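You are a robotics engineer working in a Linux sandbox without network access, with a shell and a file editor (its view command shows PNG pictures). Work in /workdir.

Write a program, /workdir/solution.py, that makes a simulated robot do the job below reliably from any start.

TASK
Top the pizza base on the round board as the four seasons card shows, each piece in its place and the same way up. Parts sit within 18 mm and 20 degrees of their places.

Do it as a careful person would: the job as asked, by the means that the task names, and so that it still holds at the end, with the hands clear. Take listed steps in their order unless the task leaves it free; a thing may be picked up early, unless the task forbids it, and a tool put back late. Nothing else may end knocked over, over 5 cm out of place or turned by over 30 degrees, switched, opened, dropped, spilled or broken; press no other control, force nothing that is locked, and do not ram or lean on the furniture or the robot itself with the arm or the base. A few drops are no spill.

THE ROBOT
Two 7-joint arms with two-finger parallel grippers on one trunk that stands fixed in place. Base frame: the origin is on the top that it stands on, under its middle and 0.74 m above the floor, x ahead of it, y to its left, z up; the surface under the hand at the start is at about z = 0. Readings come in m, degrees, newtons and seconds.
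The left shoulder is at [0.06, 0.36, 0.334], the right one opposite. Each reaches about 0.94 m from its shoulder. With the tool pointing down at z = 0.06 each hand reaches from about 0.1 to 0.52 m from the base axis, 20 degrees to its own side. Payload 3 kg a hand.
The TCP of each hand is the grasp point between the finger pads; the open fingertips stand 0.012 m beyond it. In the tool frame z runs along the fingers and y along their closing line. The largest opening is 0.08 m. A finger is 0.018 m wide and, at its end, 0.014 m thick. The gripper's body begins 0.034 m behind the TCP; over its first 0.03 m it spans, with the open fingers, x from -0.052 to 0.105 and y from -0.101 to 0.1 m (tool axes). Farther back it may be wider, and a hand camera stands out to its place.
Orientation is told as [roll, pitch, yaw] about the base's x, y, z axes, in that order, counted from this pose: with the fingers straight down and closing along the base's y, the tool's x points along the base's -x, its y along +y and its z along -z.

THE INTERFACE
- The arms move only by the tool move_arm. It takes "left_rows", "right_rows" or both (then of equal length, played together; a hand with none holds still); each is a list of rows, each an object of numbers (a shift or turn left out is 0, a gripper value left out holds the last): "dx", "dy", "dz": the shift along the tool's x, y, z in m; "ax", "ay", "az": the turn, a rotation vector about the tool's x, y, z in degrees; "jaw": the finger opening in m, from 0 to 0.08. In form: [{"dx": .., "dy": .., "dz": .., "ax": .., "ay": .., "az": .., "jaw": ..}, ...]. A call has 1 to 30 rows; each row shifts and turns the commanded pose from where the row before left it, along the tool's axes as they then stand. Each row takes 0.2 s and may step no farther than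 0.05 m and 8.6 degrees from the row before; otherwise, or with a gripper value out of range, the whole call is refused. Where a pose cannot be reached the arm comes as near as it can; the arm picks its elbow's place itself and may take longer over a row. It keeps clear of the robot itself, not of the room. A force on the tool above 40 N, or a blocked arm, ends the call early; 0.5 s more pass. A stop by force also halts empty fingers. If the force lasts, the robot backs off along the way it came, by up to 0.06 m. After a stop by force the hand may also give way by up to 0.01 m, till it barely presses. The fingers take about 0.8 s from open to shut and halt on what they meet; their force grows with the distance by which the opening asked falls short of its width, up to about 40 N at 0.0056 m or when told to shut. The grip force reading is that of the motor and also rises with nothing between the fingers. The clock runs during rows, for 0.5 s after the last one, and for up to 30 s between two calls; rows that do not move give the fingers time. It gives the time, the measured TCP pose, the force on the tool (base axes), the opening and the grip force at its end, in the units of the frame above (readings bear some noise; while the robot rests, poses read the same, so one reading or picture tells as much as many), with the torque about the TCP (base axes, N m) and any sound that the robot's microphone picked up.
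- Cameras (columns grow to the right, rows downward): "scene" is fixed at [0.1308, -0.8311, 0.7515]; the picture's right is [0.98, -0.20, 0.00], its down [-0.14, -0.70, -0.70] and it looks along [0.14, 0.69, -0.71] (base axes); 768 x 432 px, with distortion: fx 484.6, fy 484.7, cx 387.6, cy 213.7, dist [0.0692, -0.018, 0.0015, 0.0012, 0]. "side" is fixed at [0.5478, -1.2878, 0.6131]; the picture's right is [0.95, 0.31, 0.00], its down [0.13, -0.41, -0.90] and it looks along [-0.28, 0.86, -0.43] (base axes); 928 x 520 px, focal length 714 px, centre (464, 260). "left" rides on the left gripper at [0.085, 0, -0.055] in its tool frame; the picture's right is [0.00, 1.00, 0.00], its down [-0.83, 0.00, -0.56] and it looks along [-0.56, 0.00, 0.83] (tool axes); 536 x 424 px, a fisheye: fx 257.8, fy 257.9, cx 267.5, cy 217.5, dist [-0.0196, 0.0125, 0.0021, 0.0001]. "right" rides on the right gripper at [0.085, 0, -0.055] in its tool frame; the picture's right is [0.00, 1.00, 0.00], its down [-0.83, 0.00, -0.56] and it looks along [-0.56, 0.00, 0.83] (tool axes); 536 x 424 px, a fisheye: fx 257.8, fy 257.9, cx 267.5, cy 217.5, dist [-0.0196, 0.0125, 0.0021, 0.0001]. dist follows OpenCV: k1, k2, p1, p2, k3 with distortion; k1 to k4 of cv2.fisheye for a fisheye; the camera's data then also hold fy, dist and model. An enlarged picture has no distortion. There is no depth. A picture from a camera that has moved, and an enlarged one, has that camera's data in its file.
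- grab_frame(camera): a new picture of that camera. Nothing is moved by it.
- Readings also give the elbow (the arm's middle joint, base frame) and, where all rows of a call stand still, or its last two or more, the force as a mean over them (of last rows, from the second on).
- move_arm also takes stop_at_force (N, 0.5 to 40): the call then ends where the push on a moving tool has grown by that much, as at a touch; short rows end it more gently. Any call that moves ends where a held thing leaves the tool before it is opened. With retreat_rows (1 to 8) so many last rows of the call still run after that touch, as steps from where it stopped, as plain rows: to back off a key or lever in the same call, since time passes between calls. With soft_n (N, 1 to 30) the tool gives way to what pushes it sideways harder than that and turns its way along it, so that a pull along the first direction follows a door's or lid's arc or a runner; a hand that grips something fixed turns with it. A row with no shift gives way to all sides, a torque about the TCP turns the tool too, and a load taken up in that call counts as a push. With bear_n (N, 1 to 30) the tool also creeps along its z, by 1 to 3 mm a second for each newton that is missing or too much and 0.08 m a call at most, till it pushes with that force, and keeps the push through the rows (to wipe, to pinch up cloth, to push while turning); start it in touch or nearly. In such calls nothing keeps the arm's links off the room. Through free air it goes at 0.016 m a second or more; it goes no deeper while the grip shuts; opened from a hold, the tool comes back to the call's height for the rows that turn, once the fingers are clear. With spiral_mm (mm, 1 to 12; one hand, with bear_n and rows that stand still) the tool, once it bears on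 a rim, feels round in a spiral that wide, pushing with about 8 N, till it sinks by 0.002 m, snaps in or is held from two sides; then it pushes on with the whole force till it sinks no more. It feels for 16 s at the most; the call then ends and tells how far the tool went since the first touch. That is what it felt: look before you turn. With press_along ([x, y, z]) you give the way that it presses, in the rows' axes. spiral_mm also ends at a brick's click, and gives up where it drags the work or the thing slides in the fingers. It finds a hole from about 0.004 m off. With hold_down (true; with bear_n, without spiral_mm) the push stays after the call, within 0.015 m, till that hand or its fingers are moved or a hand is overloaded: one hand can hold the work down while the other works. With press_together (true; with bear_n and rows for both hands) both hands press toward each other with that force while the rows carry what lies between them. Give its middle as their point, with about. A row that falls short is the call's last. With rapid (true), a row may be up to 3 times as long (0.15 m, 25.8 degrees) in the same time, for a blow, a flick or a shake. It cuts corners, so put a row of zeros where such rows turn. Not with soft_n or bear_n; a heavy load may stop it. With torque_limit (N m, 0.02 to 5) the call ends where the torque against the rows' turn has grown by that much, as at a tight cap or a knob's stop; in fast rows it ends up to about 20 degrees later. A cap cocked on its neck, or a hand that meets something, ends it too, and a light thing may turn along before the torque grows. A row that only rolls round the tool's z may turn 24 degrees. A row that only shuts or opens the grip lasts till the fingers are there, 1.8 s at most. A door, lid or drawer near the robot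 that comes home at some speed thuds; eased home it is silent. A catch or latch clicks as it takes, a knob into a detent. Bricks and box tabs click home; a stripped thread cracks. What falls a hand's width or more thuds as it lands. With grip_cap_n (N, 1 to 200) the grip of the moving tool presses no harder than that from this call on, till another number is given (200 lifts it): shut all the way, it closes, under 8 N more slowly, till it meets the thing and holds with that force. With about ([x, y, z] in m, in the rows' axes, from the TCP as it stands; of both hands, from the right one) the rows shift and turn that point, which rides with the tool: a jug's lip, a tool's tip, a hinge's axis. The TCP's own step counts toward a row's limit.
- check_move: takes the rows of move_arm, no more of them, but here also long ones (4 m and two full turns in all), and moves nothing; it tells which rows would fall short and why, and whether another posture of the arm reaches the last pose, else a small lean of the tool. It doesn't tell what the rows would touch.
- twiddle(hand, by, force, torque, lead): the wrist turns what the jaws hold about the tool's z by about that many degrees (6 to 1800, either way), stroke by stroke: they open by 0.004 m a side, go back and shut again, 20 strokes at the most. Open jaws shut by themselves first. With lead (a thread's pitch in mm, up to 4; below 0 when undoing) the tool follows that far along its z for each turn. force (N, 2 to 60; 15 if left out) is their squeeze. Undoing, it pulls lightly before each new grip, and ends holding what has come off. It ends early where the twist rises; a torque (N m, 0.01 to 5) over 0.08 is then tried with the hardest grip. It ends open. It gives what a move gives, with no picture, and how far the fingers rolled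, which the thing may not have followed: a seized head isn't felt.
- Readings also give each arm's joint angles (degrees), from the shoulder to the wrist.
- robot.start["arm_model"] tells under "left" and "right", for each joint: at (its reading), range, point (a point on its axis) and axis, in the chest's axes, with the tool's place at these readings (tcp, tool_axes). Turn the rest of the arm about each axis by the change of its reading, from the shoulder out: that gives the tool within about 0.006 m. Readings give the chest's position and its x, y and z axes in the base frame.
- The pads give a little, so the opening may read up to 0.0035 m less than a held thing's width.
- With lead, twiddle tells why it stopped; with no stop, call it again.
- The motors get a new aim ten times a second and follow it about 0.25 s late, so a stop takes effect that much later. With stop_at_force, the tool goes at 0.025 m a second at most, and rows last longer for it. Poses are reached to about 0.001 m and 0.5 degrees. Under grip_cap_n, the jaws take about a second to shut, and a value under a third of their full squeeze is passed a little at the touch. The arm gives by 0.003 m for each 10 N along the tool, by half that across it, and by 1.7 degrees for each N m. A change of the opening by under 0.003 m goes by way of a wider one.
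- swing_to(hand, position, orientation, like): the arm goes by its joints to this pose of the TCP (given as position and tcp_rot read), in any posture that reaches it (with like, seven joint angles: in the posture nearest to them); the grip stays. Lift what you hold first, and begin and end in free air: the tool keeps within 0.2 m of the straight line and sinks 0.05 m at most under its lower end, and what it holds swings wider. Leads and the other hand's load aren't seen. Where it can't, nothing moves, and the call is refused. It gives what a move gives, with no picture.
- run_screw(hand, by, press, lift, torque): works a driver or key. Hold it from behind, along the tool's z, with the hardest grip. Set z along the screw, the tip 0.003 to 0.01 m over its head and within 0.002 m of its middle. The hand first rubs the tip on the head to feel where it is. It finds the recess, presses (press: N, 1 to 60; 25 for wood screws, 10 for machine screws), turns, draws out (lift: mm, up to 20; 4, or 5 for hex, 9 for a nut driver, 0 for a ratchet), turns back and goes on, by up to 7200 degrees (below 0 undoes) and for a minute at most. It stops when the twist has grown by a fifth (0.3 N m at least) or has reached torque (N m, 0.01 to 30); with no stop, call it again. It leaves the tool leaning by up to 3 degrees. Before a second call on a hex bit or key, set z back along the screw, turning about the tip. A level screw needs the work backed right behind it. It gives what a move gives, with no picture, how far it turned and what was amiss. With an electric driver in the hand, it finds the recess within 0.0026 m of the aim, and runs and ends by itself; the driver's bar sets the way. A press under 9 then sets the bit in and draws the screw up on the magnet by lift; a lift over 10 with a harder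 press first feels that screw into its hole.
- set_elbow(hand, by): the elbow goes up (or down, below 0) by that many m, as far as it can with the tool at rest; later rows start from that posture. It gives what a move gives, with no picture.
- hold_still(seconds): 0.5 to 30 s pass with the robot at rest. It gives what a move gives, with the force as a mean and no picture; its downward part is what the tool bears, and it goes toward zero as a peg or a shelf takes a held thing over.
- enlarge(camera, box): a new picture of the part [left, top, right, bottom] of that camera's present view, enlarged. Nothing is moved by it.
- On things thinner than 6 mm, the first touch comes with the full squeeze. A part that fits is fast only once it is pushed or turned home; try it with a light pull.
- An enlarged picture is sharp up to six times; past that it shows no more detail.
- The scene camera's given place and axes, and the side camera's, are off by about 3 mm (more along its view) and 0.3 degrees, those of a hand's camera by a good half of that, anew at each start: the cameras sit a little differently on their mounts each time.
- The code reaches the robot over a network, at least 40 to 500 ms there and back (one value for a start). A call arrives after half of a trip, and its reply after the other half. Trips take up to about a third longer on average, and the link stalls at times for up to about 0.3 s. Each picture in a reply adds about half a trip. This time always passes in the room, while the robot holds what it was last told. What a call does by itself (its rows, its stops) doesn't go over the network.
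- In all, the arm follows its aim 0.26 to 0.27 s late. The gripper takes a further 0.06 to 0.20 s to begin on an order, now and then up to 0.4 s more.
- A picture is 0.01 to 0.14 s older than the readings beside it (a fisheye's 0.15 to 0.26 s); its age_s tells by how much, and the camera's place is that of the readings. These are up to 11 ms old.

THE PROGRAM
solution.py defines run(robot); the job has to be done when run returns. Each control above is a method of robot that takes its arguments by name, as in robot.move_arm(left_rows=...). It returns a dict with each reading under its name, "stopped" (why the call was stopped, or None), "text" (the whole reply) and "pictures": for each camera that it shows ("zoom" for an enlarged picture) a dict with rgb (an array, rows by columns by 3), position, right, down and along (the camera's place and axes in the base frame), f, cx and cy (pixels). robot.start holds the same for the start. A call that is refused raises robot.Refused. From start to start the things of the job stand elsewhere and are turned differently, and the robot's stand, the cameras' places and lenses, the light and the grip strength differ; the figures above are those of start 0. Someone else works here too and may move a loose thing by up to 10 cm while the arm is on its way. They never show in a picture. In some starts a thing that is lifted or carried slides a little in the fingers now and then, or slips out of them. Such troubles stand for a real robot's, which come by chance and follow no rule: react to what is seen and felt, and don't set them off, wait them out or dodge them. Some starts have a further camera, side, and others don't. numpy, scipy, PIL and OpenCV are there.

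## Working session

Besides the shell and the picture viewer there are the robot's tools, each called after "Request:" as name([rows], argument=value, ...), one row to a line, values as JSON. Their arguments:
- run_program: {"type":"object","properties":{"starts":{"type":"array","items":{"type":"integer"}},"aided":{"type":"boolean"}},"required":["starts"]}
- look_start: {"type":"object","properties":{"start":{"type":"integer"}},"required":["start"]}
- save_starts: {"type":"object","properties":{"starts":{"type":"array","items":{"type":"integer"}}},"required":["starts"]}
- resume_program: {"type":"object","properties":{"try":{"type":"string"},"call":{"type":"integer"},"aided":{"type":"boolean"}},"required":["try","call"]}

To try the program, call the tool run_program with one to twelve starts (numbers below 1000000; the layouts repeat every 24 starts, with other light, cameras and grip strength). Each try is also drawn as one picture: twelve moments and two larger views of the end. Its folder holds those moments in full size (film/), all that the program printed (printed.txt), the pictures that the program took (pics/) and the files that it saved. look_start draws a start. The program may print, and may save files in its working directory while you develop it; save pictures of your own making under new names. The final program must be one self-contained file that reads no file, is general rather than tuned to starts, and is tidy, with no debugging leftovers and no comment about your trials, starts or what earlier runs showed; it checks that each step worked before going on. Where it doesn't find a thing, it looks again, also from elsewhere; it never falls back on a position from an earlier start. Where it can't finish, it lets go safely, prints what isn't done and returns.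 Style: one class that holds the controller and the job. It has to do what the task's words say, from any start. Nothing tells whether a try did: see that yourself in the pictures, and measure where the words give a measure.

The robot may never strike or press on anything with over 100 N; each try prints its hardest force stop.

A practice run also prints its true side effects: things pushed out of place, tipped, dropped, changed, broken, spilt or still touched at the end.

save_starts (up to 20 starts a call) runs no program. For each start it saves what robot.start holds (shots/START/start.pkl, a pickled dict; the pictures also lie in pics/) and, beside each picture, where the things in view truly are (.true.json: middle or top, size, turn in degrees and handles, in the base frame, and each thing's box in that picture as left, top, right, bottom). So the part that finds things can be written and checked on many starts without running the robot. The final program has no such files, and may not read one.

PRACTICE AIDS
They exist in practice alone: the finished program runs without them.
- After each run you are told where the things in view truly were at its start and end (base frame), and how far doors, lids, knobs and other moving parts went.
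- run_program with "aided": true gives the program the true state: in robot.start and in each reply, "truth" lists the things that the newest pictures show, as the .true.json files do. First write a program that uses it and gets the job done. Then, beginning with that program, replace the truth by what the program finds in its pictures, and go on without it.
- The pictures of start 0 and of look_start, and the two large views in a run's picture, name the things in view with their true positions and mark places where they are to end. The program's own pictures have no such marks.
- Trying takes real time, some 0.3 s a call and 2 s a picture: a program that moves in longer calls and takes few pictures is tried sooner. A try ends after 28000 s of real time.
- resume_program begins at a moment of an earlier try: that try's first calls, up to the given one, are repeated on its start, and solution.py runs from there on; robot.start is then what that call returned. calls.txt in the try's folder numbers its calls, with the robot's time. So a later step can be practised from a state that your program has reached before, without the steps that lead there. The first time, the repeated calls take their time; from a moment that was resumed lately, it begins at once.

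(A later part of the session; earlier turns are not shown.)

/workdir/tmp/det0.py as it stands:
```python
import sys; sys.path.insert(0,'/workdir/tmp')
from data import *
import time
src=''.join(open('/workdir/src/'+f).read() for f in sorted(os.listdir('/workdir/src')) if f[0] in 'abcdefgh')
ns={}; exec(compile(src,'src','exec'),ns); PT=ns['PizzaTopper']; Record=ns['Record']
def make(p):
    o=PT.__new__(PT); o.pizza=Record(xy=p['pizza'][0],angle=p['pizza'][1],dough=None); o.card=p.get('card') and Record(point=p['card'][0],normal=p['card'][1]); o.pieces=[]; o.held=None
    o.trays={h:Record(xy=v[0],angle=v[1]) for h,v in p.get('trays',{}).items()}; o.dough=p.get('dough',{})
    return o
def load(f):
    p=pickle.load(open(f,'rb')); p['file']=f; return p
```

```bash
cd /workdir && cat src/h_job.py
```

```text
    # ------------------------------------------------------------------ looking

    def snap(self, hand):
        picture = dict(self.robot.grab_frame(camera=hand)["pictures"][hand], hand=hand)
        picture["between_fingers"] = 0.0 if self.carries(hand) else max(self.gap(hand) / 0.22 - 0.02, 0.01)
        return picture

    def view_pose(self, hand, xy, z, yaw, lean=None):
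        """A pose from which the hand's camera has this spot in the middle of its clear view."""
        for tilt in range(0, 40, 5) if lean is None else [lean]:
            camera = self.on_hand(np.array([0, 0, z, 0, tilt]), self.CAMERA)
            ahead = camera[0] + (camera[2] - self.SAUCE_Z) * np.tan(np.radians(22 - tilt))
            pose = np.array([*(xy - self.turn(yaw) @ (ahead, 0)), z, yaw, tilt])
            for _ in range(15):
                if self.body_room(pose) < 0.02:
                    pose[0] += 0.01 * np.sign(0.35 - pose[0])
            if self.stretch(hand, pose) > self.FOLDED or abs(yaw - self.bearing(hand, pose)) > 65:
                break
        return pose

    def view(self, xy, z, yaw=0.0):
        """Bring the working hand's camera over a spot and take a picture."""
        hand = self.hand
        if self.held:
            self.travel(hand, self.view_pose(hand, xy, z, yaw, self.held.lean), rest=2)
        else:
            self.travel(hand, self.view_pose(hand, xy, z, yaw), rest=2, jaw=0.06)
        return self.snap(hand)

    def look(self, xy, z, yaw=0.0):
        """Note where the pieces round a spot are. True if the pizza was seen where it belongs."""
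        picture = self.view(xy, z, yaw)
        seen = self.note_pizza(picture, self.fit_cross(picture, self.pizza))
        self.note_pieces(picture)
        return seen

    def look_closely(self, piece, yaw):
        """Look at a piece from close by, from a second side if need be. False if it is not there."""
        spot = 0.6 * piece.xy + 0.4 * self.pizza.xy if self.on_pizza(piece) else piece.xy
        bearing = self.bearing(self.hand, spot)
        yaw = np.clip(yaw, bearing - 60, bearing + 60)
        for turn in (0, 40 if yaw < bearing else -40):
            piece.missed = max(piece.missed, 0.5)
            self.look(spot, self.CLOSE_LOOK_Z, yaw + turn)
            if not piece.missed:
                return True
        self.forget(piece)
        return False

    def measure_perch(self, piece):
        """See from two sides whether a piece has come to rest on top of another, and how high that is."""
        sightings = []
        for aside in (0.045, -0.045):
            shown = self.spot_pieces(self.view(piece.xy + (0, aside), self.CLOSE_LOOK_Z + 0.02))
            sightings += [found for found in shown
                          if found.kind == piece.kind and np.linalg.norm(found.xy - piece.xy) < 0.022][:1]
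        if len(sightings) == 2:
            foot = self.nearest_point([np.r_[found.xy, found.floor] for found in sightings],
                                      [np.r_[found.slope, -1] for found in sightings])
            piece.xy, floor = foot[:2], self.floor_under(foot[:2])
            piece.perch = min(foot[2], floor + 0.018) if foot[2] > floor + 0.007 else 0.0
            piece.floor = piece.perch or floor

    def note_pizza(self, picture, pizza):
        """Take over a well-founded pose of the pizza; what lies on it goes along."""
        if pizza and pizza.support >= 40:
            for piece in filter(self.on_pizza, self.pieces):
                piece.xy = pizza.xy + self.turn(pizza.angle - self.pizza.angle) @ (piece.xy - self.pizza.xy)
            self.pizza = pizza
            self.dough[picture["hand"]] = pizza.dough
        return pizza is not None

    def note_pieces(self, picture):
        """Bring the list of pieces up to date. One that is missing from two pictures is forgotten."""
        shown = self.spot_pieces(picture)
        known, self.pieces = self.pieces, []
        for found in shown:
            near = [piece for piece in known if np.linalg.norm(piece.xy - found.xy) < 0.014]
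            known = [piece for piece in known if not any(piece is other for other in near)]
            piece = next((piece for piece in near if piece.kind == found.kind), found)
            vars(piece).update(vars(found), flipped=(piece.flipped + found.flipped) / 2, tries=piece.tries)
            self.pieces.append(piece)
        for piece in known:
            piece.missed += self.in_plain_view(picture, piece)
        self.pieces += [piece for piece in known if piece.missed < 2]

    def forget(self, piece):
        self.pieces = [other for other in self.pieces if other is not piece]

    def find_pizza(self):
        """Find the pizza with the left hand's camera, where it is expected or else anywhere."""
        for picture in self.robot.start["pictures"].values():
            self.pizza = self.pizza or self.spot_pizza(picture)
        self.work_with("left")
        spots = [np.array([0.35, y]) for y in (-0.15, 0.0, 0.15)]
        for spot in ([self.pizza.xy] if self.pizza else []) + spots:
            picture = self.view(spot, self.WIDE_LOOK_Z)
            pizza = self.spot_pizza(picture)
            if pizza and np.linalg.norm(pizza.xy - spot) > 0.04:
                picture = self.view(pizza.xy, self.WIDE_LOOK_Z)
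                pizza = self.fit_cross(picture, pizza)
            if pizza and pizza.support >= 40:
                self.note_pizza(picture, pizza)
                return
        raise self.Setback("the pizza base was not found")

    def read_card(self):
        """Read the places off the card. Two views must agree; they also tell where the card stands."""
        readings = []
        for ahead, left, z in ((0.08, 0.09, 0.32), (0.08, -0.04, 0.31), (0.05, 0.03, 0.35),
                               (0.03, -0.09, 0.33), (0.03, 0.16, 0.33), (0.0, 0.0, 0.3)):
            with suppress(self.Setback):
                self.travel("left", np.array([*(self.pizza.xy + (ahead, left)), z, 0, -36]), rest=2, jaw=0.08)
            picture = self.snap("left")
            sight = self.spot_drawing(picture)
            if sight is None:
                continue
            marks = self.read_drawing(picture, sight)
            for other, other_sight, other_marks in readings:
                if self.same_reading(marks, other_marks):
                    origins = [picture["position"], other["position"]]
                    right, left, top, bottom = (
                        self.nearest_point(origins, [sight(end), other_sight(end)])
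                        for end in np.array([(1, 0), (-1, 0), (0, 1), (0, -1)]))
                    normal = np.cross(right - left, top - bottom)
                    self.card = Record(point=(top + bottom) / 2, normal=normal / np.linalg.norm(normal))
                    self.places = [Record(tries=0, laid=0, **vars(mark)) for mark in marks]
                    return
            readings.append((picture, sight, marks))
        raise self.Setback("the card could not be read")

    def survey(self, hand):
        """Look over the pizza and over the tray on this hand's side."""
        self.work_with(hand)
        self.look(self.pizza.xy, self.WIDE_LOOK_Z)
        pictures = [self.view(self.pizza.xy + (ahead, 0.26 * self.SIDES[hand]), self.WIDE_LOOK_Z)
                    for ahead in (0.03, -0.07)]
        if trays := [tray for tray in map(self.spot_tray, pictures) if tray]:
            self.trays[hand] = max(trays, key=lambda tray: tray.support)
        for picture in pictures:
            self.note_pieces(picture)

    def search(self, kind):
        """Look everywhere, from above and then from nearer by, till a spare piece of this kind shows."""
        hands = (self.hand, self.OTHER[self.hand])
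        for hand in hands:
            self.survey(hand)
            if self.spare_pieces(kind):
                return True
        for hand in hands[::-1]:
            self.work_with(hand)
            for aside in (0.04, 0.18, 0.32):
                for ahead in (-0.12, 0.0, 0.11):
                    with suppress(self.Setback):
                        self.look(self.pizza.xy + (ahead, aside * self.SIDES[hand]), 0.15, -20 * self.SIDES[hand])
                    if self.spare_pieces(kind):
                        return True
        return False

    def inspect(self):
        """Go over the topped pizza quarter by quarter."""
        self.inspected = True
        self.work_with("left")
        for corner in ((1, 1), (1, -1), (-1, -1), (-1, 1)):
            self.look(self.pizza.xy + 0.04 * np.array(corner), self.CLOSE_LOOK_Z + 0.02)
        for piece in [piece for piece in self.pieces if piece.missed and self.on_pizza(piece)]:
            self.look_closely(piece, -30.0)

    # ------------------------------------------------------------------ handling a piece

    def shut(self, plan):
        """Close on a piece; True if it is held."""
        squeeze = self.KINDS[plan.piece.kind].squeeze
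        if not squeeze:
            return self.nip(plan)
        self.move(plan.hand, [], jaw=0.0, grip_cap_n=squeeze)
        if self.grip_force(plan.hand) < squeeze / 2:
            self.move(plan.hand, [], rest=4)
        return self.feels_piece(plan)

    def nip(self, plan):
        """Close to a given opening, a little narrower each time, till the pads just bear on the piece.
        Fingers that shut by force would sink into soft cheese. Each go begins from well open, because
        the fingers make a small change by way of a larger one."""
        for step in range(2, np.clip(3 + 2 * plan.piece.tries, 5, 11)):
            opening = plan.width - 0.0006 * step
            self.move(plan.hand, [], jaw=plan.width + 0.007)
            self.move(plan.hand, [], jaw=opening)
            for _ in range(10):
                gaps, forces = self.watch_grip(plan.hand, 4)
                if np.abs(gaps - opening).max() < 0.0009:
                    break
            if forces.mean() > 0.45:
                return True
        return False

    def take(self, plan):
        """Pick a piece up, after a last look at it from just above."""
        hand, piece = plan.hand, plan.piece
        top = piece.floor + self.KINDS[piece.kind].height
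        stubborn = piece.tries > 3

        def pose(tips_z):
            return self.grip_pose(plan.origin, tips_z, plan.take_yaw, plan.lean)

        self.grips.append(Record(hand=hand, xy=plan.origin, yaw=plan.take_yaw))
        self.travel(hand, pose(top + 0.018), jaw=plan.opening, grip_cap_n=200, rest=2)
        piece.missed = 0.5
        self.note_pieces(self.snap(hand))
        if (piece.missed or np.linalg.norm(piece.xy - plan.origin) > 0.009) and not stubborn:
            raise self.Setback(f"the {piece.kind} is no longer under the hand")
        self.inspected = False
        self.move(hand, [pose(plan.take_z)], step=0.003, stop_at_force=3)
        too_low = pose(plan.take_z)[2] - self.state[hand + "_position"][2]
        if too_low < -0.004:
            raise self.Setback(f"the fingers met something above the {piece.kind}")
        if too_low > 0.0007:
            self.move(hand, [self.lifted(self.pose(hand), too_low)])
        if not self.shut(plan) or (abs(self.gap(hand) - plan.width) > 0.0065 and not stubborn):
            self.move(hand, [], jaw=plan.opening)
            raise self.Setback(f"the fingers did not close well on the {piece.kind}")
        self.held = plan
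        self.forget(piece)

    def lower(self, pose):
        """Sink with the held piece to a pose or till it touches; gives how far above the pose that was."""
        hand = self.held.hand
        self.travel(hand, self.lifted(pose, 0.02), rest=2)
        if not self.move(hand, [pose], step=0.003, stop_at_force=2.5) and "left the tool" in str(self.state["stopped"]):
            self.move(hand, [pose], step=0.003, stop_at_force=2.5)
        return self.state[hand + "_position"][2] - pose[2]

    def let_go(self):
        """Open just wide enough, so that the neighbours stay put, and rise clear."""
        plan, self.held = self.held, None
        self.move(plan.hand, [], jaw=max(self.gap(plan.hand), plan.width) + 0.004)
        self.move(plan.hand, [self.lifted(self.pose(plan.hand), 0.022)], step=0.008)

    def lay(self, place):
        """Lay the held piece on its place, if that is still there and free, and look at the result."""
        plan = self.held
        spot = 0.4 * self.place_xy(place) + 0.6 * self.pizza.xy
        if not any(self.look(spot, z, plan.lay_yaw) for z in (self.CARRY_Z, self.CLOSE_LOOK_Z + 0.02)):
            self.put_back()
            self.find_pizza()
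            return
        goal = self.place_xy(place)
        self.grips.append(Record(hand=plan.hand, xy=goal, yaw=plan.lay_yaw))
        if self.blocked(place) or self.lower(self.grip_pose(goal, plan.lay_z, plan.lay_yaw, plan.lean)) > 0.0095:
            raise self.Setback(f"something is in the way of the {place.kind}")
        self.let_go()
        place.laid += 1
        piece = Record(kind=place.kind, xy=goal, angle=self.place_angle(place), floor=self.SAUCE_Z,
                       perch=0.0, flipped=0.0, missed=0, tries=0)
        self.pieces.append(piece)
        self.look_closely(piece, plan.lay_yaw)

    def put_back(self):
        plan = self.held
        with suppress(self.Setback):
            self.lower(self.grip_pose(plan.origin, plan.take_z + 0.001, plan.take_yaw, plan.lean))
        self.let_go()
        self.look(plan.origin, self.WIDE_LOOK_Z)

    def make_room(self, plan, place):
        """Set aside what lies in the fingers' way or on the place, to where there is the most room."""
        pose = self.grip_pose(plan.origin, plan.take_z, plan.take_yaw, plan.lean)
        prints = self.finger_prints(pose, plan.width, plan.opening)[:, :2]
        spots = [self.place_xy(other) for other in self.places if other is not place]
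        if tray := self.trays.get(plan.hand):
            spots += [tray.xy + self.turn(tray.angle) @ (x, y) for x in (-0.03, 0.03, 0.09) for y in (-0.03, 0.03)]
        for other in [p for p in self.pieces if self.distance_to(p, prints).min() < 0 or self.blocks(p, place)]:
            if other is plan.piece or not self.look_closely(other, plan.take_yaw):
                continue
            spot = max(spots, key=lambda xy: min(np.linalg.norm(piece.xy - xy) for piece in self.pieces))
            aside = self.plan_transfer(plan.hand, other, spot, other.angle)
            if aside.cost < np.inf:
                self.take(aside)
                aside.origin, aside.take_yaw, aside.take_z = spot, aside.lay_yaw, aside.lay_z
                self.put_back()

    def skim(self):
        """Pass the fingertips just over the toppings, which tips over one that stands on its edge."""
        self.inspected = False
        self.work_with("left")
        tips_z = self.SAUCE_Z + max(shape.height for shape in self.KINDS.values()) + 0.005
        for yaw in (0, -70):
            for spots in self.grid((-0.11, 0.111), (-0.09, 0.091), 0.036).swapaxes(0, 1):
                poses = [self.grip_pose(self.pizza.xy + self.turn(yaw) @ spot, tips_z, yaw, 0) for spot in spots]
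                if lane := [pose for pose in poses if self.body_room(pose) > 0.01]:
                    self.travel("left", self.lifted(lane[0], 0.02), jaw=0.008, rest=2)
                    self.move("left", lane, step=0.005, stop_at_force=0.7)

    def turn_over(self, taker):
        """Pass the held piece to the other hand, nose to nose, which turns it upside down."""
        giver = self.held
        right = giver if giver.hand == "right" else taker
        middle = self.HANDOVER + (0, 0, self.WRIST_BACK * np.sin(np.radians(right.lean)))

        def ready(plan):
            return np.array([*(middle + (0.04, 0.2 * self.SIDES[plan.hand], 0.02)), 0, plan.lean])

        def facing(plan, back=0.0):
            tips = plan.hold - self.KINDS[plan.piece.kind].height / 2 + back
            ahead, _, up = self.grip_pose(np.zeros(2), tips, 0, plan.lean)[:3]
            if plan is right:
                return np.array([*(middle - (0, up, ahead)), -90, 90 + plan.lean, 0])
            return np.array([*(middle + (ahead, up, 0)), -plan.lean, 0, -90])

        self.travel(giver.hand, ready(giver))
        self.travel(taker.hand, ready(taker), jaw=taker.width + 0.022, grip_cap_n=200)
        passed = all(self.move(plan.hand, [facing(plan, 0.04)], step=0.025, rest=2)
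                     and self.move(plan.hand, [facing(plan)], step=0.005, stop_at_force=3) and self.feels_piece(giver)
                     for plan in (giver, taker)) and self.shut(taker)
        self.held, empty = (taker, giver) if passed else (giver, taker)
        self.move(empty.hand, [], jaw=empty.width + 0.022)
        if np.linalg.norm(self.aim[empty.hand][0] - middle) < 0.035:
            self.move(empty.hand, [facing(empty, 0.05)], step=0.02)
        self.move(empty.hand, [ready(empty)])
        self.work_with(self.held.hand)
        self.go(self.hand, lambda: [ready(self.held)])
        if not passed:
            raise self.Setback(f"the {giver.piece.kind} could not be turned over")

    # ------------------------------------------------------------------ the job

    def place_xy(self, place):
        return self.pizza.xy + self.turn(self.pizza.angle) @ place.spot * self.SAUCE_RADIUS

    def place_angle(self, place):
        return place.angle + self.pizza.angle

    def on_pizza(self, piece):
        return np.linalg.norm(piece.xy - self.pizza.xy) < self.RIM_RADIUS

    def fills(self, piece, place, share=None):
        """Whether a piece lies in this place. The demand eases a little each time it is laid again."""
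        share = share or min(self.GOOD_SHARE + 0.08 * max(place.laid - 1, 0), 0.85)
        shape = self.KINDS[piece.kind]
        turned = abs(self.wrap(piece.angle - self.place_angle(place))) if shape.long > shape.short else 0
        return (piece.kind == place.kind and piece.flipped < 0.4 and turned < share * self.ALLOWED_TURN
                and np.linalg.norm(piece.xy - self.place_xy(place)) < share * self.ALLOWED_SHIFT)

    def open_places(self, share=None):
        return [place for place in self.places if not any(self.fills(piece, place, share) for piece in self.pieces)]

    def spare_pieces(self, kind):
        return [piece for piece in self.pieces
                if piece.kind == kind and not any(self.fills(piece, place) for place in self.places)]

    def blocks(self, piece, place):
        return not piece.missed and self.distance_to(piece, self.place_xy(place)) < self.KINDS[place.kind].short - 0.004

    def blocked(self, place, mover=None):
        return any(self.blocks(piece, place) for piece in self.pieces if piece is not mover)

    def next_transfer(self):
        """The piece and the place to do next; the piece is None if there is none to be seen.
        Kinds go in the card's order. Strays on the pizza come first, and the middle of a row
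        before its ends, which leaves the fingers the most room."""
        order = list(self.KINDS)

        def rank(piece, place):
            way = np.linalg.norm(piece.xy - self.place_xy(place)) if piece else 1.0
            return (self.blocked(place, piece), order.index(place.kind), piece is None,
                    piece and (piece.missed >= 1, piece.tries // 2, way > 0.025, not self.on_pizza(piece)),
                    round(np.ptp(np.abs(place.spot)), 1) > 0.2, way)

        pairs = [(piece, place) for place in self.open_places() if place.tries < self.TRIES_PER_PLACE
                 for piece in self.spare_pieces(place.kind) or [None]]
        return min(pairs, key=lambda pair: rank(*pair), default=None)

    def best_plan(self, piece, place):
        """How to take a piece: to its place, or only as far as the other hand if it is upside down."""
        aside = piece.xy[1] - self.pizza.xy[1]
        goal = (piece.xy, piece.angle) if piece.flipped >= 0.4 else (self.place_xy(place), self.place_angle(place))
        plans = [self.plan_transfer(hand, piece, *goal) for hand, side in self.SIDES.items() if aside * side > -0.15]
        plan = min(plans, key=lambda plan: plan.cost + (plan.hand != self.hand))
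        if plan.cost == np.inf:
            raise self.Setback(f"the {piece.kind} lies out of reach")
        return plan

    def transfer(self, piece, place):
        piece.tries += 1
        plan = self.best_plan(piece, place)
        self.work_with(plan.hand)
        if place.tries > 2 or self.blocked(place, piece):
            self.make_room(plan, place)
        if place.tries > 1:
            self.measure_perch(piece)
        if not self.look_closely(piece, plan.take_yaw):
            raise self.Setback(f"the {piece.kind} is not where it was seen")
        if self.fills(piece, place):
            return
        flipped = piece.flipped >= 0.4
        plan = self.best_plan(piece, place)
        self.work_with(plan.hand)
        self.take(plan)
        if flipped:
            upright = Record(kind=piece.kind, xy=self.HANDOVER[:2], angle=0.0, floor=self.HANDOVER[2])
            taker = self.plan_transfer(self.OTHER[plan.hand], upright, self.place_xy(place), 0.0)
            if taker.cost == np.inf:
                raise self.Setback(f"the other hand cannot lay the {piece.kind}")
            taker.origin, taker.take_yaw, taker.take_z = self.place_xy(place), taker.lay_yaw, taker.lay_z
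            self.turn_over(taker)
        self.lay(place)

    def recover(self):
        """After a setback: put down what is still held, and see where things are now."""
        spot = self.pose(self.hand)[:2]
        if self.held and self.feels_piece(self.held):
            self.put_back()
            return
        if self.held:
            spot, self.held = (spot + self.held.origin) / 2, None
        self.move(self.hand, [self.lifted(self.pose(self.hand), 0.025)], step=0.01)
        self.look(spot, self.WIDE_LOOK_Z)

    def top_pizza(self):
        self.find_pizza()
        self.read_card()
        for hand in self.SIDES:
            with suppress(self.Setback):
                self.survey(hand)
        while (pair := self.next_transfer()) or not self.inspected:
            try:
                if pair is None:
                    self.inspect()
                    continue
                piece, place = pair
                place.tries += 1
                if piece:
                    self.transfer(piece, place)
                elif not self.search(place.kind):
                    place.tries += self.TRIES_PER_PLACE // 3
                    self.skim()
            except self.Setback as setback:
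                print(f"Setback: {setback}.")
                with suppress(self.Setback):
                    self.recover()

    def run(self):
        try:
            self.top_pizza()
        except (self.Setback, self.robot.Refused) as trouble:
            print(f"Cannot go on: {trouble}.")
        with suppress(self.Setback, self.robot.Refused):
            if self.held:
                self.put_back()
        for hand in (self.hand, self.OTHER[self.hand]):
            with suppress(self.Setback, self.robot.Refused):
                self.park(hand)
        missing = [place.kind for place in self.open_places(share=1.0)]
        if not self.places:
            print("Not done: no topping was laid.")
        elif missing:
            print(f"Not done: places still lack {', '.join(missing)}.")
        else:
            print(f"All {len(self.places)} pieces lie in their places.")


def run(robot):
    PizzaTopper(robot).run()
```

```bash
cd /workdir && cat src/[a-h]_*.py > solution.py && python3 -m py_compile solution.py && awk 'length>120{print FILENAME": "FNR}' solution.py; grep -n "^class \|^def \|^import\|^from\|open(\|pickle\|truth\|imwrite\|print(" solution.py; python3 -m pyflakes solution.py 2>&1 | head; cp solution.py tmp/solution_064.py; mkdir -p tmp/src_064 && cp src/*.py tmp/src_064/; cat tmp/score.py | head -60
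```

```text
6:from contextlib import suppress
7:from types import SimpleNamespace as Record
9:import cv2
10:import numpy as np
11:from scipy.optimize import least_squares
12:from scipy.spatial.transform import Rotation
15:class PizzaTopper:
1151:                print(f"Setback: {setback}.")
1159:            print(f"Cannot go on: {trouble}.")
1168:            print("Not done: no topping was laid.")
1170:            print(f"Not done: places still lack {', '.join(missing)}.")
1172:            print(f"All {len(self.places)} pieces lie in their places.")
1175:def run(robot):
python3.13: No module named pyflakes
# scores aided runs from the truth beside the last pictures; lists setbacks and detector errors
from det0 import *
P={'mozzarella':[(a*32,b*32) for a in(1,-1) for b in(1,-1)]}
for k,(a,b) in dict(olive=(1,1),sausage=(1,-1),mushroom=(-1,1),tomato=(-1,-1)).items(): P[k]=[(a*x,b*y) for x,y in((86,26),(63.5,63.5),(26,86))]
import re
for d in sorted(d for pat in sys.argv[1:] for d in glob.glob('/workdir/runs/'+pat)):
    fs=sorted(glob.glob(d+'/p[0-9]*.pkl')); log=open(d+'/log.txt').read()
    L=[load(f) for f in fs[-6:]]; T=max((things(p) for p in L[::-1]),key=len); line=''
    if T:
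        c,a=L[-1]['pizza']; worst=0; ang=0
        for k,pl in P.items():
            for q in pl:
                goal=c+PT.turn(a)@np.array(q)/1000; t=min((t for t in T if t['kind']==k),key=lambda t:np.linalg.norm(t['centre'][:2]-goal),default=None)
                if t is None: worst=999; continue
                worst=max(worst,np.linalg.norm(t['centre'][:2]-goal)*1000)
                if k=='olive': ang=max(ang,abs(PT.wrap(t['yaw']-90-a)))
        line='n=%d worst %.1f mm, olive %.0f deg, tilt %.0f, pizza %s %.1f'%(len(T),worst,ang,max(t['tilt'] for t in T),(c*1000).round(),a)
    print(os.path.basename(d),line,'| pics',len(fs),'plans',log.count('PLAN'),"touches",log.count("STOP"),'sounds',log.count('SOUND'),re.findall('RECOVER (.*)',log))
```

```bash
cd /workdir && cat src/b_geom.py src/c_pizza.py src/d_card.py
```

```text
    # ------------------------------------------------------------------ geometry

    @staticmethod
    def turn(angle):
        c, s = np.cos(np.radians(angle)), np.sin(np.radians(angle))
        return np.array([[c, -s], [s, c]])

    @staticmethod
    def wrap(angle, period=180):
        return (angle + period / 2) % period - period / 2

    @staticmethod
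    def at_height(xy, z):
        xy = np.asarray(xy, float)
        return np.concatenate([xy, np.broadcast_to(z, xy.shape[:-1])[..., None]], -1)

    @staticmethod
    def tool_axes(yaw, pitch=0.0, roll=0.0):
        turned = Rotation.from_euler("xyz", [roll, pitch, yaw], degrees=True)
        return turned.as_matrix() @ np.diag([-1.0, 1.0, -1.0])

    @staticmethod
    def camera_axes(picture):
        return np.array([picture["right"], picture["down"], picture["along"]], float)

    def project(self, picture, points):
        """The pixels of these points, and whether each is in clear view."""
        x, y, z = np.moveaxis((points - picture["position"]) @ self.camera_axes(picture).T, -1, 0)
        seen = z > 0.01
        z = np.maximum(z, 0.01)
        a, b = x / z, y / z
        k = picture.get("dist")
        if picture.get("model") == "fisheye":
            r = np.hypot(a, b) + 1e-9
            t = np.arctan(r)
            between = picture.get("between_fingers", 0.0)
            seen &= (t < 1.05) & (b < np.where(np.abs(a) < between, 0.5, 0.22 if between else 0.1))
            scale = t * np.polyval([k[3], k[2], k[1], k[0], 1], t * t) / r
            a, b = a * scale, b * scale
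        elif k is not None:
            r2 = a * a + b * b
            seen &= r2 < 1.5
            scale = np.polyval([k[4], k[1], k[0], 1], r2)
            a, b = (a * scale + 2 * k[2] * a * b + k[3] * (r2 + 2 * a * a),
                    b * scale + 2 * k[3] * a * b + k[2] * (r2 + 2 * b * b))
        u, v = picture["f"] * a + picture["cx"], picture.get("fy", picture["f"]) * b + picture["cy"]
        rows, columns = picture["rgb"].shape[:2]
        seen &= (u >= 1) & (u < columns - 2) & (v >= 1) & (v < rows - 2)
        return u.astype(np.float32), v.astype(np.float32), seen

    def sample(self, picture, points):
        """The colours at a two-dimensional array of points, and whether each is in view."""
        u, v, seen = self.project(picture, points)
        colours = cv2.remap(picture["rgb"].astype(np.float32), u, v, cv2.INTER_LINEAR,
                            borderMode=cv2.BORDER_REPLICATE)
        return colours, seen

    @staticmethod
    def grid(x_range, y_range, step):
        return np.stack(np.meshgrid(np.arange(*x_range, step), np.arange(*y_range, step), indexing="ij"), -1)

    @staticmethod
    def tones(colours):
        """Redness, yellowness and lightness, as logarithms, so that shade changes only the last."""
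        r, g, b = np.moveaxis(np.log(colours + 8.0), -1, 0)
        return np.stack([r - g, g - b, (r + g) / 2], -1)

    @staticmethod
    def nearest_point(origins, directions):
        """Where these rays come closest to each other."""
        across = [np.eye(3) - np.outer(d, d) / (d @ d) for d in directions]
        return np.linalg.solve(sum(across), sum(m @ o for m, o in zip(across, origins)))

    # ------------------------------------------------------------------ seeing the pizza and the trays

    def spot_pizza(self, picture):
        """Search a whole picture for a red disc with a pale rim and a cross of dough."""
        step = 0.004
        ground = self.grid((0.0, 0.72), (-0.8, 0.8), step)
        colours, seen = self.sample(picture, self.at_height(ground, self.SAUCE_Z))
        red = ((self.tones(colours)[..., 0] > 0.45) & seen).astype(np.float32)
        radius = np.linalg.norm(self.grid((-0.14, 0.142), (-0.14, 0.142), step), axis=-1)
        disc, ring = radius < 0.108, (radius > 0.122) & (radius < 0.14)
        fit = cv2.filter2D(red, -1, (disc / disc.sum() - ring / ring.sum()).astype(np.float32),
                           borderType=cv2.BORDER_CONSTANT)
        for _ in range(3):
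            best = np.unravel_index(fit.argmax(), fit.shape)
            if fit[best] < 0.3:
                break
            for angle in sorted(range(-40, 50, 10), key=abs):
                pizza = self.fit_cross(picture, Record(xy=ground[best], angle=angle))
                if pizza and pizza.support >= 32 and np.linalg.norm(pizza.xy - ground[best]) < 0.02:
                    return pizza
            fit[np.linalg.norm(ground - ground[best], axis=-1) < 0.1] = 0
        return None

    def fit_cross(self, picture, guess):
        """Refine the pizza's pose on its dough strips; None if they are not near the guess."""
        xy, angle = np.array(guess.xy, float), float(guess.angle)
        along = np.tile(np.r_[-0.102:-0.011:0.005, 0.012:0.103:0.005], 2)
        across = np.arange(-0.020, 0.0201, 0.0005)
        flank = 14
        second = np.arange(len(along)) >= len(along) // 2
        for tolerance in (0.006, 0.003, 0.002):
            ahead, left = self.turn(angle).T
            way = np.where(second[:, None], left, ahead)
            side = np.where(second[:, None], -ahead, left)
            points = xy + (along[:, None] * way)[:, None] + across[:, None] * side[:, None]
            colours, seen = self.sample(picture, self.at_height(points, self.STRIP_Z - 0.002))
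            redness = cv2.blur(self.tones(colours)[..., 0], (7, 1))
            before, middle, after = redness[:, :-2 * flank], redness[:, flank:-flank], redness[:, 2 * flank:]
            ridge = np.minimum(before, after) - middle
            ridge[(middle > 0.55) | ~seen[:, :-2 * flank] | ~seen[:, 2 * flank:]] = 0
            found = ridge.max(1) > 0.15
            weight = np.maximum(ridge - 0.6 * ridge.max(1, keepdims=True), 0) + 1e-9
            offset = weight @ across[flank:-flank] / weight.sum(1)
            if min(found[second].sum(), found[~second].sum()) < 6:
                return None
            model = np.c_[side, along][found]
            fit = least_squares(lambda p: model @ p - offset[found], np.zeros(3), jac=lambda p: model,
                                loss="cauchy", f_scale=tolerance / 2)
            xy, angle = xy + fit.x[:2], angle + np.degrees(fit.x[2])
            found[found] = np.abs(fit.fun) < tolerance
        if min(found[second].sum(), found[~second].sum()) < 6:
            return None
        dough = self.tones(colours)[np.arange(len(along)), flank + ridge.argmax(1)]
        return Record(xy=xy, angle=angle, support=int(found.sum()), dough=np.median(dough[found], axis=0))

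    def spot_tray(self, picture):
        """Search a picture for a rectangle of a tray's size that is lighter than what is round it."""
        step = 0.002
        ground = picture["position"][:2] + self.grid((-0.1, 0.36), (-0.2, 0.2), step)
        colours, seen = self.sample(picture, self.at_height(ground, self.TRAY_Z))
        lightness = self.tones(colours)[..., 2]
        inflow = -sum(np.gradient(np.clip(np.gradient(lightness, axis=k), -0.12, 0.12) * seen, axis=k) for k in (0, 1))
        around = self.grid((-0.152, 0.153), (-0.152, 0.153), step)
        tray = Record(support=0.0)
        for angle in range(-44, 45, 2):
            inside = np.float32((np.abs(around @ self.turn(angle)) < self.TRAY_HALF_SIZE).all(-1))
            fit = cv2.filter2D(np.float32(inflow), -1, inside, borderType=cv2.BORDER_CONSTANT)
            if fit.max() > tray.support:
                tray = Record(xy=ground[np.unravel_index(fit.argmax(), fit.shape)], angle=angle, support=fit.max())
        return tray if tray.support > 20 else None

    # ------------------------------------------------------------------ seeing the card

    def spot_drawing(self, picture):
        """Find the card's pizza drawing. Gives a function from the drawing's coordinates
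        (right and up, in radii of its sauce) to the directions in which they are seen."""
        step = 1 / 300
        plane = self.grid((-1.1, 0.4), (-1.2, 1.2), step)[..., ::-1]
        axes = self.camera_axes(picture)
        colours, seen = self.sample(picture, picture["position"] + self.at_height(plane, 1.0) @ axes)
        red = ((self.tones(colours)[..., 0] > 0.55) & seen).astype(np.uint8)
        _, discs, stats, _ = cv2.connectedComponentsWithStats(
            cv2.morphologyEx(red, cv2.MORPH_CLOSE, np.ones((17, 17), np.uint8)))
        for label in 1 + np.argsort(-stats[1:, cv2.CC_STAT_AREA])[:3]:
            outlines = cv2.findContours(red * (discs == label), cv2.RETR_EXTERNAL, cv2.CHAIN_APPROX_NONE)[0]
            quarters = [o[:, 0] for o in sorted(outlines, key=cv2.contourArea)[-4:] if cv2.contourArea(o) > 1200]
            if len(quarters) < 4:
                continue
            quarters = [plane[q[:, 1], q[:, 0]] for q in quarters]
            middles = np.array([q.mean(0) for q in quarters])
            sight = self.at_height(middles.mean(0), 1.0) @ axes
            if sight[2] < 0:
                landing = picture["position"] + sight * (self.SAUCE_Z - picture["position"][2]) / sight[2]
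                if np.linalg.norm(landing[:2] - self.pizza.xy) < self.SAUCE_RADIUS:
                    continue
            # The hand camera shows the card upside down.
            signs = np.sign(middles - middles.mean(0)) * (-1, 1)
            if len({tuple(s) for s in signs}) < 4:
                continue
            first = cv2.getPerspectiveTransform(np.float32(middles), np.float32(signs * 0.44))
            outline = self.at_height(np.concatenate(quarters), 1.0)

            def misfit(p):
                mapped = outline @ np.append(p, 1).reshape(3, 3).T
                mapped = mapped[:, :2] / mapped[:, 2:]
                return np.minimum(1 - np.linalg.norm(mapped, axis=1), np.abs(mapped).min(1) - 0.035)

            fit = least_squares(misfit, first.ravel()[:8], loss="soft_l1", f_scale=0.01)
            if np.mean(np.abs(fit.fun) < 0.025) > 0.85:
                back = np.linalg.inv(np.append(fit.x, 1).reshape(3, 3))
                return lambda points: self.at_height(points, 1.0) @ back.T @ axes
        return None

    def read_drawing(self, picture, sight):
        """The toppings drawn on the card: kind, place (up and left, in radii) and direction."""
        step = 0.01
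        sheet = self.grid((-1.0, 1.001), (-1.0, 1.001), step)
        directions = sight(sheet)
        directions /= np.linalg.norm(directions, axis=-1, keepdims=True)
        colours, seen = self.sample(picture, picture["position"] + directions)
        inside = (np.linalg.norm(sheet, axis=-1) < 0.96) & (np.abs(sheet).min(-1) > 0.07)
        if not seen[inside].all():
            return []
        tones = self.tones(colours)
        sauce = np.median(tones[inside], axis=0)
        drawn = (np.linalg.norm((tones - sauce)[..., :2], axis=-1) > 0.29 * sauce[0]) & inside
        drawn = cv2.morphologyEx(drawn.astype(np.uint8), cv2.MORPH_OPEN, np.ones((7, 7), np.uint8))
        count, labels = cv2.connectedComponents(drawn)
        marks = []
        for label in range(1, count):
            points, shade = sheet[labels == label], tones[labels == label]
            size = np.sqrt(len(points) / np.pi) * step
            if size < 0.06:
                continue
            middle = points.mean(0)
            radius = np.linalg.norm(points - middle, axis=1) / size
            redness, yellowness, lightness = np.median(shade[radius < 0.7], axis=0) - (0, sauce[1], sauce[2])
            ringed = shade[radius < 0.25, 2].mean() - shade[(radius > 0.4) & (radius < 0.6), 2].mean()
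            if ringed > 0.3:
                kind = "mushroom"
            elif lightness < -0.15:
                kind = "olive"
            elif yellowness > 0.12:
                kind = "tomato"
            else:
                kind = "sausage" if redness > 0.22 * sauce[0] else "mozzarella"
            right, up = np.linalg.eigh(np.cov(points.T))[1][:, 1]
            marks.append(Record(kind=kind, spot=np.array([middle[1], -middle[0]]),
                                angle=np.degrees(np.arctan2(-right, up))))
        return marks

    @staticmethod
    def same_reading(first, second):
        return 0 < len(first) == len(second) and all(
            any(a.kind == b.kind and np.linalg.norm(a.spot - b.spot) < 0.04 for b in second) for a in first)
```

```bash
cd /workdir && cat src/e_pieces.py src/g_plan.py
```

```text
    # ------------------------------------------------------------------ seeing the pieces

    def find_rounds(self, picture):
        """Points behind which the picture shows a closed outline of about a topping's size."""
        x, y, reach = picture["position"] + (0, 0, 0.02)
        ground = self.at_height(self.grid((x - reach, x + reach), (y - reach, y + reach), 0.001), 0.022)
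        colours, seen = self.sample(picture, ground)
        tones = cv2.GaussianBlur(self.tones(colours), (0, 0), 1.0)
        slopes = np.stack([cv2.Sobel(tones, -1, *order, scale=1 / 8) for order in ((0, 1), (1, 0))], -1)
        radii, angles = range(10, 21, 2), range(0, 180, 15)
        rings = np.zeros((len(radii), *seen.shape), np.float32)
        for angle in angles:
            axes = np.float32(self.turn(angle))
            across, along = np.moveaxis(np.linalg.norm(slopes @ axes, axis=2), -1, 0)
            edge = cv2.dilate((across - 0.5 * along) * seen, np.ones((3, 3), np.uint8))
            edge = np.log(np.clip(edge, 0.015, 0.4) / 0.015)
            for ring, radius in zip(rings, radii):
                shift = np.rint(radius * axes[:, 0]).astype(int)
                ring += np.roll(edge, shift, (0, 1)) + np.roll(edge, -shift, (0, 1))
        score = cv2.GaussianBlur(rings.max(0) / (2 * len(angles)), (0, 0), 1.0)
        return ground[(score == cv2.dilate(score, np.ones((17, 17), np.uint8))) & (score > 0.8) & seen]

    def fit_outline(self, picture, point, kind, look):
        """Slide a topping's outline over the picture near a point, to where the tones change
        most across it and least along it."""
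        shape, camera = self.KINDS[kind], picture["position"]
        slope = (point - camera)[:2] / (camera[2] - point[2])

        def middle_on(floor):
            return camera[:2] + slope * (camera[2] - floor - look.waist)

        perch = max((piece.perch for piece in self.pieces
                     if piece.kind == kind and np.linalg.norm(middle_on(piece.perch) - piece.xy) < 0.012), default=0.0)
        floor = perch or self.floor_under(point[:2])
        fit = Record(xy=middle_on(floor), angle=0.0, floor=floor, perch=perch, slope=slope)
        normals, tangents = np.moveaxis([self.turn(angle) for angle in range(0, 360, 12)], -1, 0)
        probes = 0.0012 * np.array([normals, -normals, tangents, -tangents])
        for reach, turns in ((0.0075, np.arange(0, 180, 30)), (0.0025, np.arange(-24, 25, 4))):
            middles = fit.xy + self.grid((-reach, reach * 1.1), (-reach, reach * 1.1), reach / 5).reshape(-1, 2)
            fit.sharpness = -1.0
            for angle in fit.angle + turns if shape.long > shape.short else [0.0]:
                axes = self.turn(angle) * (shape.long, shape.short)
                outline = normals @ (axes @ axes.T + look.bulge ** 2 * np.outer(slope, slope))
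                outline /= np.sqrt((outline * normals).sum(1, keepdims=True))
                points = middles[:, None] + (outline + probes).reshape(-1, 2)
                colours, seen = self.sample(picture, self.at_height(points, floor + look.waist))
                outer, inner, ahead, behind = np.split(self.tones(colours), 4, axis=1)
                edge = np.linalg.norm(outer - inner, axis=-1) - np.linalg.norm(ahead - behind, axis=-1)
                sharpness = np.log(np.maximum(edge, 0.02) / 0.02).mean(1)
                best = sharpness.argmax()
                if sharpness[best] > fit.sharpness:
                    fit.xy, fit.angle, fit.sharpness = middles[best], self.wrap(angle), sharpness[best]
                    fit.whole = seen[best].mean() > 0.8
        return fit

    def read_face(self, picture, middle, size):
        """What a round top shows: its tones and how blotchy they are; how strongly specks, a light
        boss or a dark hole stand out; and how rough it is near its rim, next to near its middle."""
        def tones_at(points):
            tones = self.tones(self.sample(picture, middle + self.at_height(points, 0.0))[0])
            return tones, tones[..., 2] - tones[..., 0] / 2

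        patch = self.grid((-0.018, 0.0181), (-0.018, 0.0181), 0.0006)
        radius = np.linalg.norm(patch, axis=-1)
        tones, green = tones_at(patch)
        face = Record(tones=np.median(tones[radius < 0.75 * size], axis=0))
        face.blotches = np.percentile(np.linalg.norm((tones - face.tones)[radius < 0.85 * size, :2], axis=-1), 90)
        fine = cv2.GaussianBlur(green, (0, 0), 1.2) - cv2.GaussianBlur(green, (0, 0), 3.5)
        peaks = fine[(fine == cv2.dilate(fine, np.ones((3, 3), np.uint8))) & (radius < 0.0115)]
        face.specks = np.sort(np.r_[peaks, np.zeros(6)])[-6]
        dot, ring = radius < 0.003, (radius > 0.006) & (radius < 0.009)
        coarse = cv2.filter2D(tones[..., 2], -1, np.float32(dot / dot.sum() - ring / ring.sum()))
        face.boss, face.hole = coarse[radius < 0.008].max(), -coarse[radius < 0.005].min()

        def roughness(radii, step):
            green = tones_at(np.array([np.outer(radii, self.turn(angle)[0]) for angle in range(0, 360, 12)]))[1]
            return np.abs(green - (np.roll(green, step, 0) + np.roll(green, -step, 0)) / 2)

        face.rough_rim = (np.median(roughness((0.010, 0.011, 0.012), 1))
                          / (roughness(np.arange(3, 8) / 1000, 2).mean() + 0.003))
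        return face

    @staticmethod
    def bears_marks(face, kind, flipped):
        """Sausage has fat up to its rim, a cut tomato seeds in its middle, and a mushroom's underside
        a light stalk. Cheese and a mushroom's top are plain, and no topping has a hole."""
        if kind == "olive":
            return True
        if kind == "mushroom" and not flipped:
            return face.boss > max(0.37, face.hole) and face.blotches < 0.3
        if kind == "sausage":
            return face.specks > 0.06 and face.rough_rim > 0.4 and face.hole < 0.25 and face.blotches < 0.38
        if kind == "tomato":
            return (face.specks > 0.08 and face.rough_rim < 0.4 if flipped else face.specks < 0.1) and face.hole < 0.25
        return face.specks < 0.06 and face.boss < 0.37 and face.hole < 0.18 and face.blotches < 0.2

    def tone_misfit(self, picture, look, tones):
        """How far tones are from a look's, in its spreads. What lies in shade looks a little warmer."""
        excess = tones - self.dough.get(picture["hand"], self.pizza.dough) - look.tones
        return (excess + np.minimum(excess[..., 2:], 0) * (0.1, 0.15, 0)) / look.spread

    def identify(self, picture, point, kind, flipped):
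        """The piece of this kind that lies this way up near a point, or None.
        Less is asked of it where such a piece is known to lie."""
        look = self.LOOKS[kind, flipped]
        around = self.at_height(point[:2] + self.grid((-0.008, 0.0081), (-0.008, 0.0081), 0.002), point[2])
        tones = cv2.blur(self.tones(self.sample(picture, around)[0]), (3, 3))
        if np.percentile(np.abs(self.tone_misfit(picture, look, tones)).max(-1), 25) > 1.3:
            return None
        fit = self.fit_outline(picture, point, kind, look)
        known = any(piece.kind == kind and np.linalg.norm(piece.xy - fit.xy) < 0.012 for piece in self.pieces)
        if fit.sharpness < look.edge - 0.15 * known:
            return None
        face = self.read_face(picture, np.r_[fit.xy, fit.floor + max(look.waist, 0.009)], self.KINDS[kind].short)
        misfit = self.tone_misfit(picture, look, face.tones)
        if np.abs(misfit).max() > 1 + 0.4 * known or not self.bears_marks(face, kind, flipped):
            return None
        return Record(kind=kind, flipped=float(flipped), merit=fit.sharpness - misfit @ misfit / 2 + 0.7 * known,
                      missed=0, tries=0, **vars(fit))

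    def spot_pieces(self, picture):
        """The toppings that a picture shows whole. Of two readings of the same thing the better one counts."""
        camera, found, pieces = picture["position"], [], []
        for point in self.find_rounds(picture):
            behind_card = self.card and (point - self.card.point) @ self.card.normal < 0.01
            if not behind_card and np.linalg.norm((point - camera)[:2]) < 1.1 * (camera[2] - point[2]):
                found += [self.identify(picture, point, *look) for look in self.LOOKS]
        for piece in sorted(filter(None, found), key=lambda piece: -piece.merit):
            if all(np.linalg.norm(piece.xy - other.xy) > 0.02 for other in pieces):
                pieces.append(piece)
        return [piece for piece in pieces if piece.whole]

    def in_plain_view(self, picture, piece):
        """Whether the picture would show a piece there whole, and not from too far aside."""
        camera = picture["position"]
        around = self.at_height(piece.xy + self.grid((-0.018, 0.02), (-0.018, 0.02), 0.018), piece.floor + 0.012)
        return bool(np.linalg.norm(piece.xy - camera[:2]) < 0.8 * (camera[2] - piece.floor)
                    and self.project(picture, around)[2].all())

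    # ------------------------------------------------------------------ planning a grip

    def on_hand(self, pose, points):
        """Points given as ahead, left and up from the TCP, in the base frame."""
        return pose[:3] + points * (-1, 1, -1) @ self.tool_axes(*pose[3:]).T

    def body_room(self, pose):
        """How far the gripper's body stays from the card's plane and the robot's uprights."""
        body = self.on_hand(pose, self.BODY)
        room = (np.linalg.norm(body[:, None, :2] - self.UPRIGHTS[:, :2], axis=-1) - self.UPRIGHTS[:, 2]).min()
        return min(room, ((body - self.card.point) @ self.card.normal).min()) if self.card else room

    def relief(self, points):
        """The height of the table, the trays, the board or the bare pizza under these points."""
        ground = np.zeros(points.shape[:-1])
        for tray in self.trays.values():
            ground[(np.abs((points - tray.xy) @ self.turn(tray.angle)) < self.TRAY_HALF_SIZE).all(-1)] = self.TRAY_Z
        local = (points - self.pizza.xy) @ self.turn(self.pizza.angle)
        radius = np.linalg.norm(local, axis=-1)
        height = np.where(np.abs(local).min(-1) < self.STRIP_HALF_WIDTH, self.STRIP_Z, self.SAUCE_Z)
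        height = np.maximum(height, np.minimum(self.SAUCE_Z + 1.1 * (radius - self.RIM_FOOT), self.RIM_Z))
        return np.select([radius < self.RIM_RADIUS, radius < self.BOARD_RADIUS], [height, self.BOARD_Z], ground)

    def floor_under(self, xy):
        """The height on which most of a piece at this spot rests."""
        return float(np.median(self.relief(xy + self.grid((-0.008, 0.009), (-0.008, 0.009), 0.008))))

    def distance_to(self, piece, points):
        """How far these points lie outside a piece's outline."""
        shape = self.KINDS[piece.kind]
        local = np.abs((points - piece.xy) @ self.turn(piece.angle))
        local[..., 0] = np.maximum(local[..., 0] - (shape.long - shape.short), 0)
        return np.linalg.norm(local, axis=-1) - shape.short

    def grip_pose(self, xy, tips_z, yaw, lean):
        """The pose that has the fingertips' lowest edge at a height, with the pads round a spot."""
        sine, cosine = np.sin(np.radians(lean)), np.cos(np.radians(lean))
        half = self.FINGER_WIDTH / 2
        ahead = self.TIP * sine - 0.7 * half * min(2 * sine, 1)
        return np.array([*(xy + self.turn(yaw) @ (ahead, 0)), tips_z + self.TIP * cosine + half * sine, yaw, lean])

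    def finger_prints(self, pose, width, opening, margin=0.0):
        """Points of the fingertips' undersides as they open from a width."""
        ahead = np.linspace(-1, 1, 5) * self.FINGER_WIDTH / 2
        side = np.linspace(width / 2, opening / 2 + self.FINGER_THICKNESS + margin, 6)
        points = np.stack(np.meshgrid(ahead, np.r_[side, -side], -self.TIP), -1).reshape(-1, 3)
        prints = self.on_hand(pose, points)
        prints[:, :2] += np.sign(points[:, :1]) * margin * self.turn(pose[3])[:, 0]
        return prints

    def rate_grip(self, hand, xy, floor, yaw, lean, width, opening, others):
        """The cost of having the fingers round a spot in this way, and how high above the floor
        the fingertips have to stay there."""
        pose = self.grip_pose(xy, floor, yaw, lean)
        away = abs(yaw - self.bearing(hand, xy))
        stretch = self.stretch(hand, np.r_[pose[:2], self.CARRY_Z, yaw, lean])
        if away > 105 or not self.FOLDED - 0.035 < stretch < self.STRETCHED or (room := self.body_room(pose)) < 0.004:
            return np.inf, 0.0
        prints = [self.finger_prints(pose, width, opening, margin) for margin in (0.0, 0.0015, 0.003)]
        rises = [max((self.relief(p[:, :2]) - p[:, 2]).max(), 0) for p in prints]
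        free = min((self.distance_to(other, prints[0][:, :2]).min() for other in others), default=1.0)
        # Other people's things stand beyond the trays.
        spread = np.abs(self.on_hand(pose, self.BODY)[:, 1] - self.pizza.xy[1]).max()
        repeats = sum(grip.hand == hand and abs(grip.yaw - yaw) < 25 and np.linalg.norm(grip.xy - xy) < 0.012
                      for grip in self.grips)
        # A tightly folded arm has no room for a wrist that is turned far aside.
        cramp = max(self.FOLDED + 0.04 * min(away / 80, 1) ** 2 - stretch, 0)
        cost = (max(0.005 - free, 0) * 700 + max(-free, 0) * 3000 + np.mean(rises) * 400
                + max(0.025 - room, 0) * 200 + max(spread - 0.40, 0) * 60 + cramp * 100
                + (max(away - 70, 0) / 30) ** 2 + abs(yaw) / 150 + 1.5 * repeats)
        return cost, rises[1]

    def plan_transfer(self, hand, piece, goal, goal_angle):
        """Choose the hand's lean, its yaw for taking and for laying a piece, and the grip's height."""
        shape = self.KINDS[piece.kind]
        goal_floor, highest_hold = self.floor_under(goal), 0.55 * shape.height

        def best(xy, floor, yaws, lean, width, slacks, most_rise=np.inf):
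            near = [other for other in self.pieces
                    if other is not piece and np.linalg.norm([*(other.xy - xy), other.floor - floor]) < 0.075]
            options = []
            for slack, extra in slacks:
                for yaw in yaws:
                    cost, rise = self.rate_grip(hand, xy, floor, yaw, lean, width, width + slack, near)
                    options.append((cost + extra + max(rise - most_rise, 0) * 8000, rise, yaw, width + slack))
            return min(options)

        if shape.long == shape.short:
            every = np.arange(-180, 180, 4.0)
            grips = [(0.0, 2 * shape.short, every, every)]
        else:
            # Taken askew, a long piece swings round between the pads till it lies along them.
            halves = np.array([-360, -180, 0, 180])
            grips = [(penalty, 2 * radius, piece.angle + across + askew + halves, goal_angle + across + halves)
                     for penalty, radius, across, askew in ((0, shape.short, 0, 0), (2, shape.long, 90, 0),
                                                            (5, shape.short, 0, 35), (5, shape.short, 0, -35))]
        plan = Record(cost=np.inf, hand=hand)
        for lean in range(0, 40, 6):
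            for penalty, width, take_yaws, lay_yaws in grips:
                penalty += lean / 12 + (lean / 30) ** 4
                if penalty >= plan.cost:
                    continue
                take_cost, take_rise, take_yaw, opening = best(
                    piece.xy, piece.floor, take_yaws, lean, width, [(0.014, 0), (0.007, 2)], highest_hold)
                if take_cost >= plan.cost:
                    continue
                lay_cost, lay_rise, lay_yaw, _ = best(goal, goal_floor, lay_yaws, lean, width, [(0.004, 0)])
                cost = penalty + take_cost + lay_cost
                if cost < plan.cost:
                    hold = max(take_rise + 0.0005, min(lay_rise + 0.0005, shape.hold - lean * 0.0001))
                    hold = np.clip(hold, 0.002, highest_hold)
                    plan = Record(cost=cost, hand=hand, piece=piece, lean=lean, width=width, opening=opening,
                                  hold=hold, origin=piece.xy, take_yaw=take_yaw, take_z=piece.floor + hold,
                                  lay_yaw=lay_yaw, lay_z=goal_floor + max(hold, lay_rise) + 0.0005)
        return plan
```

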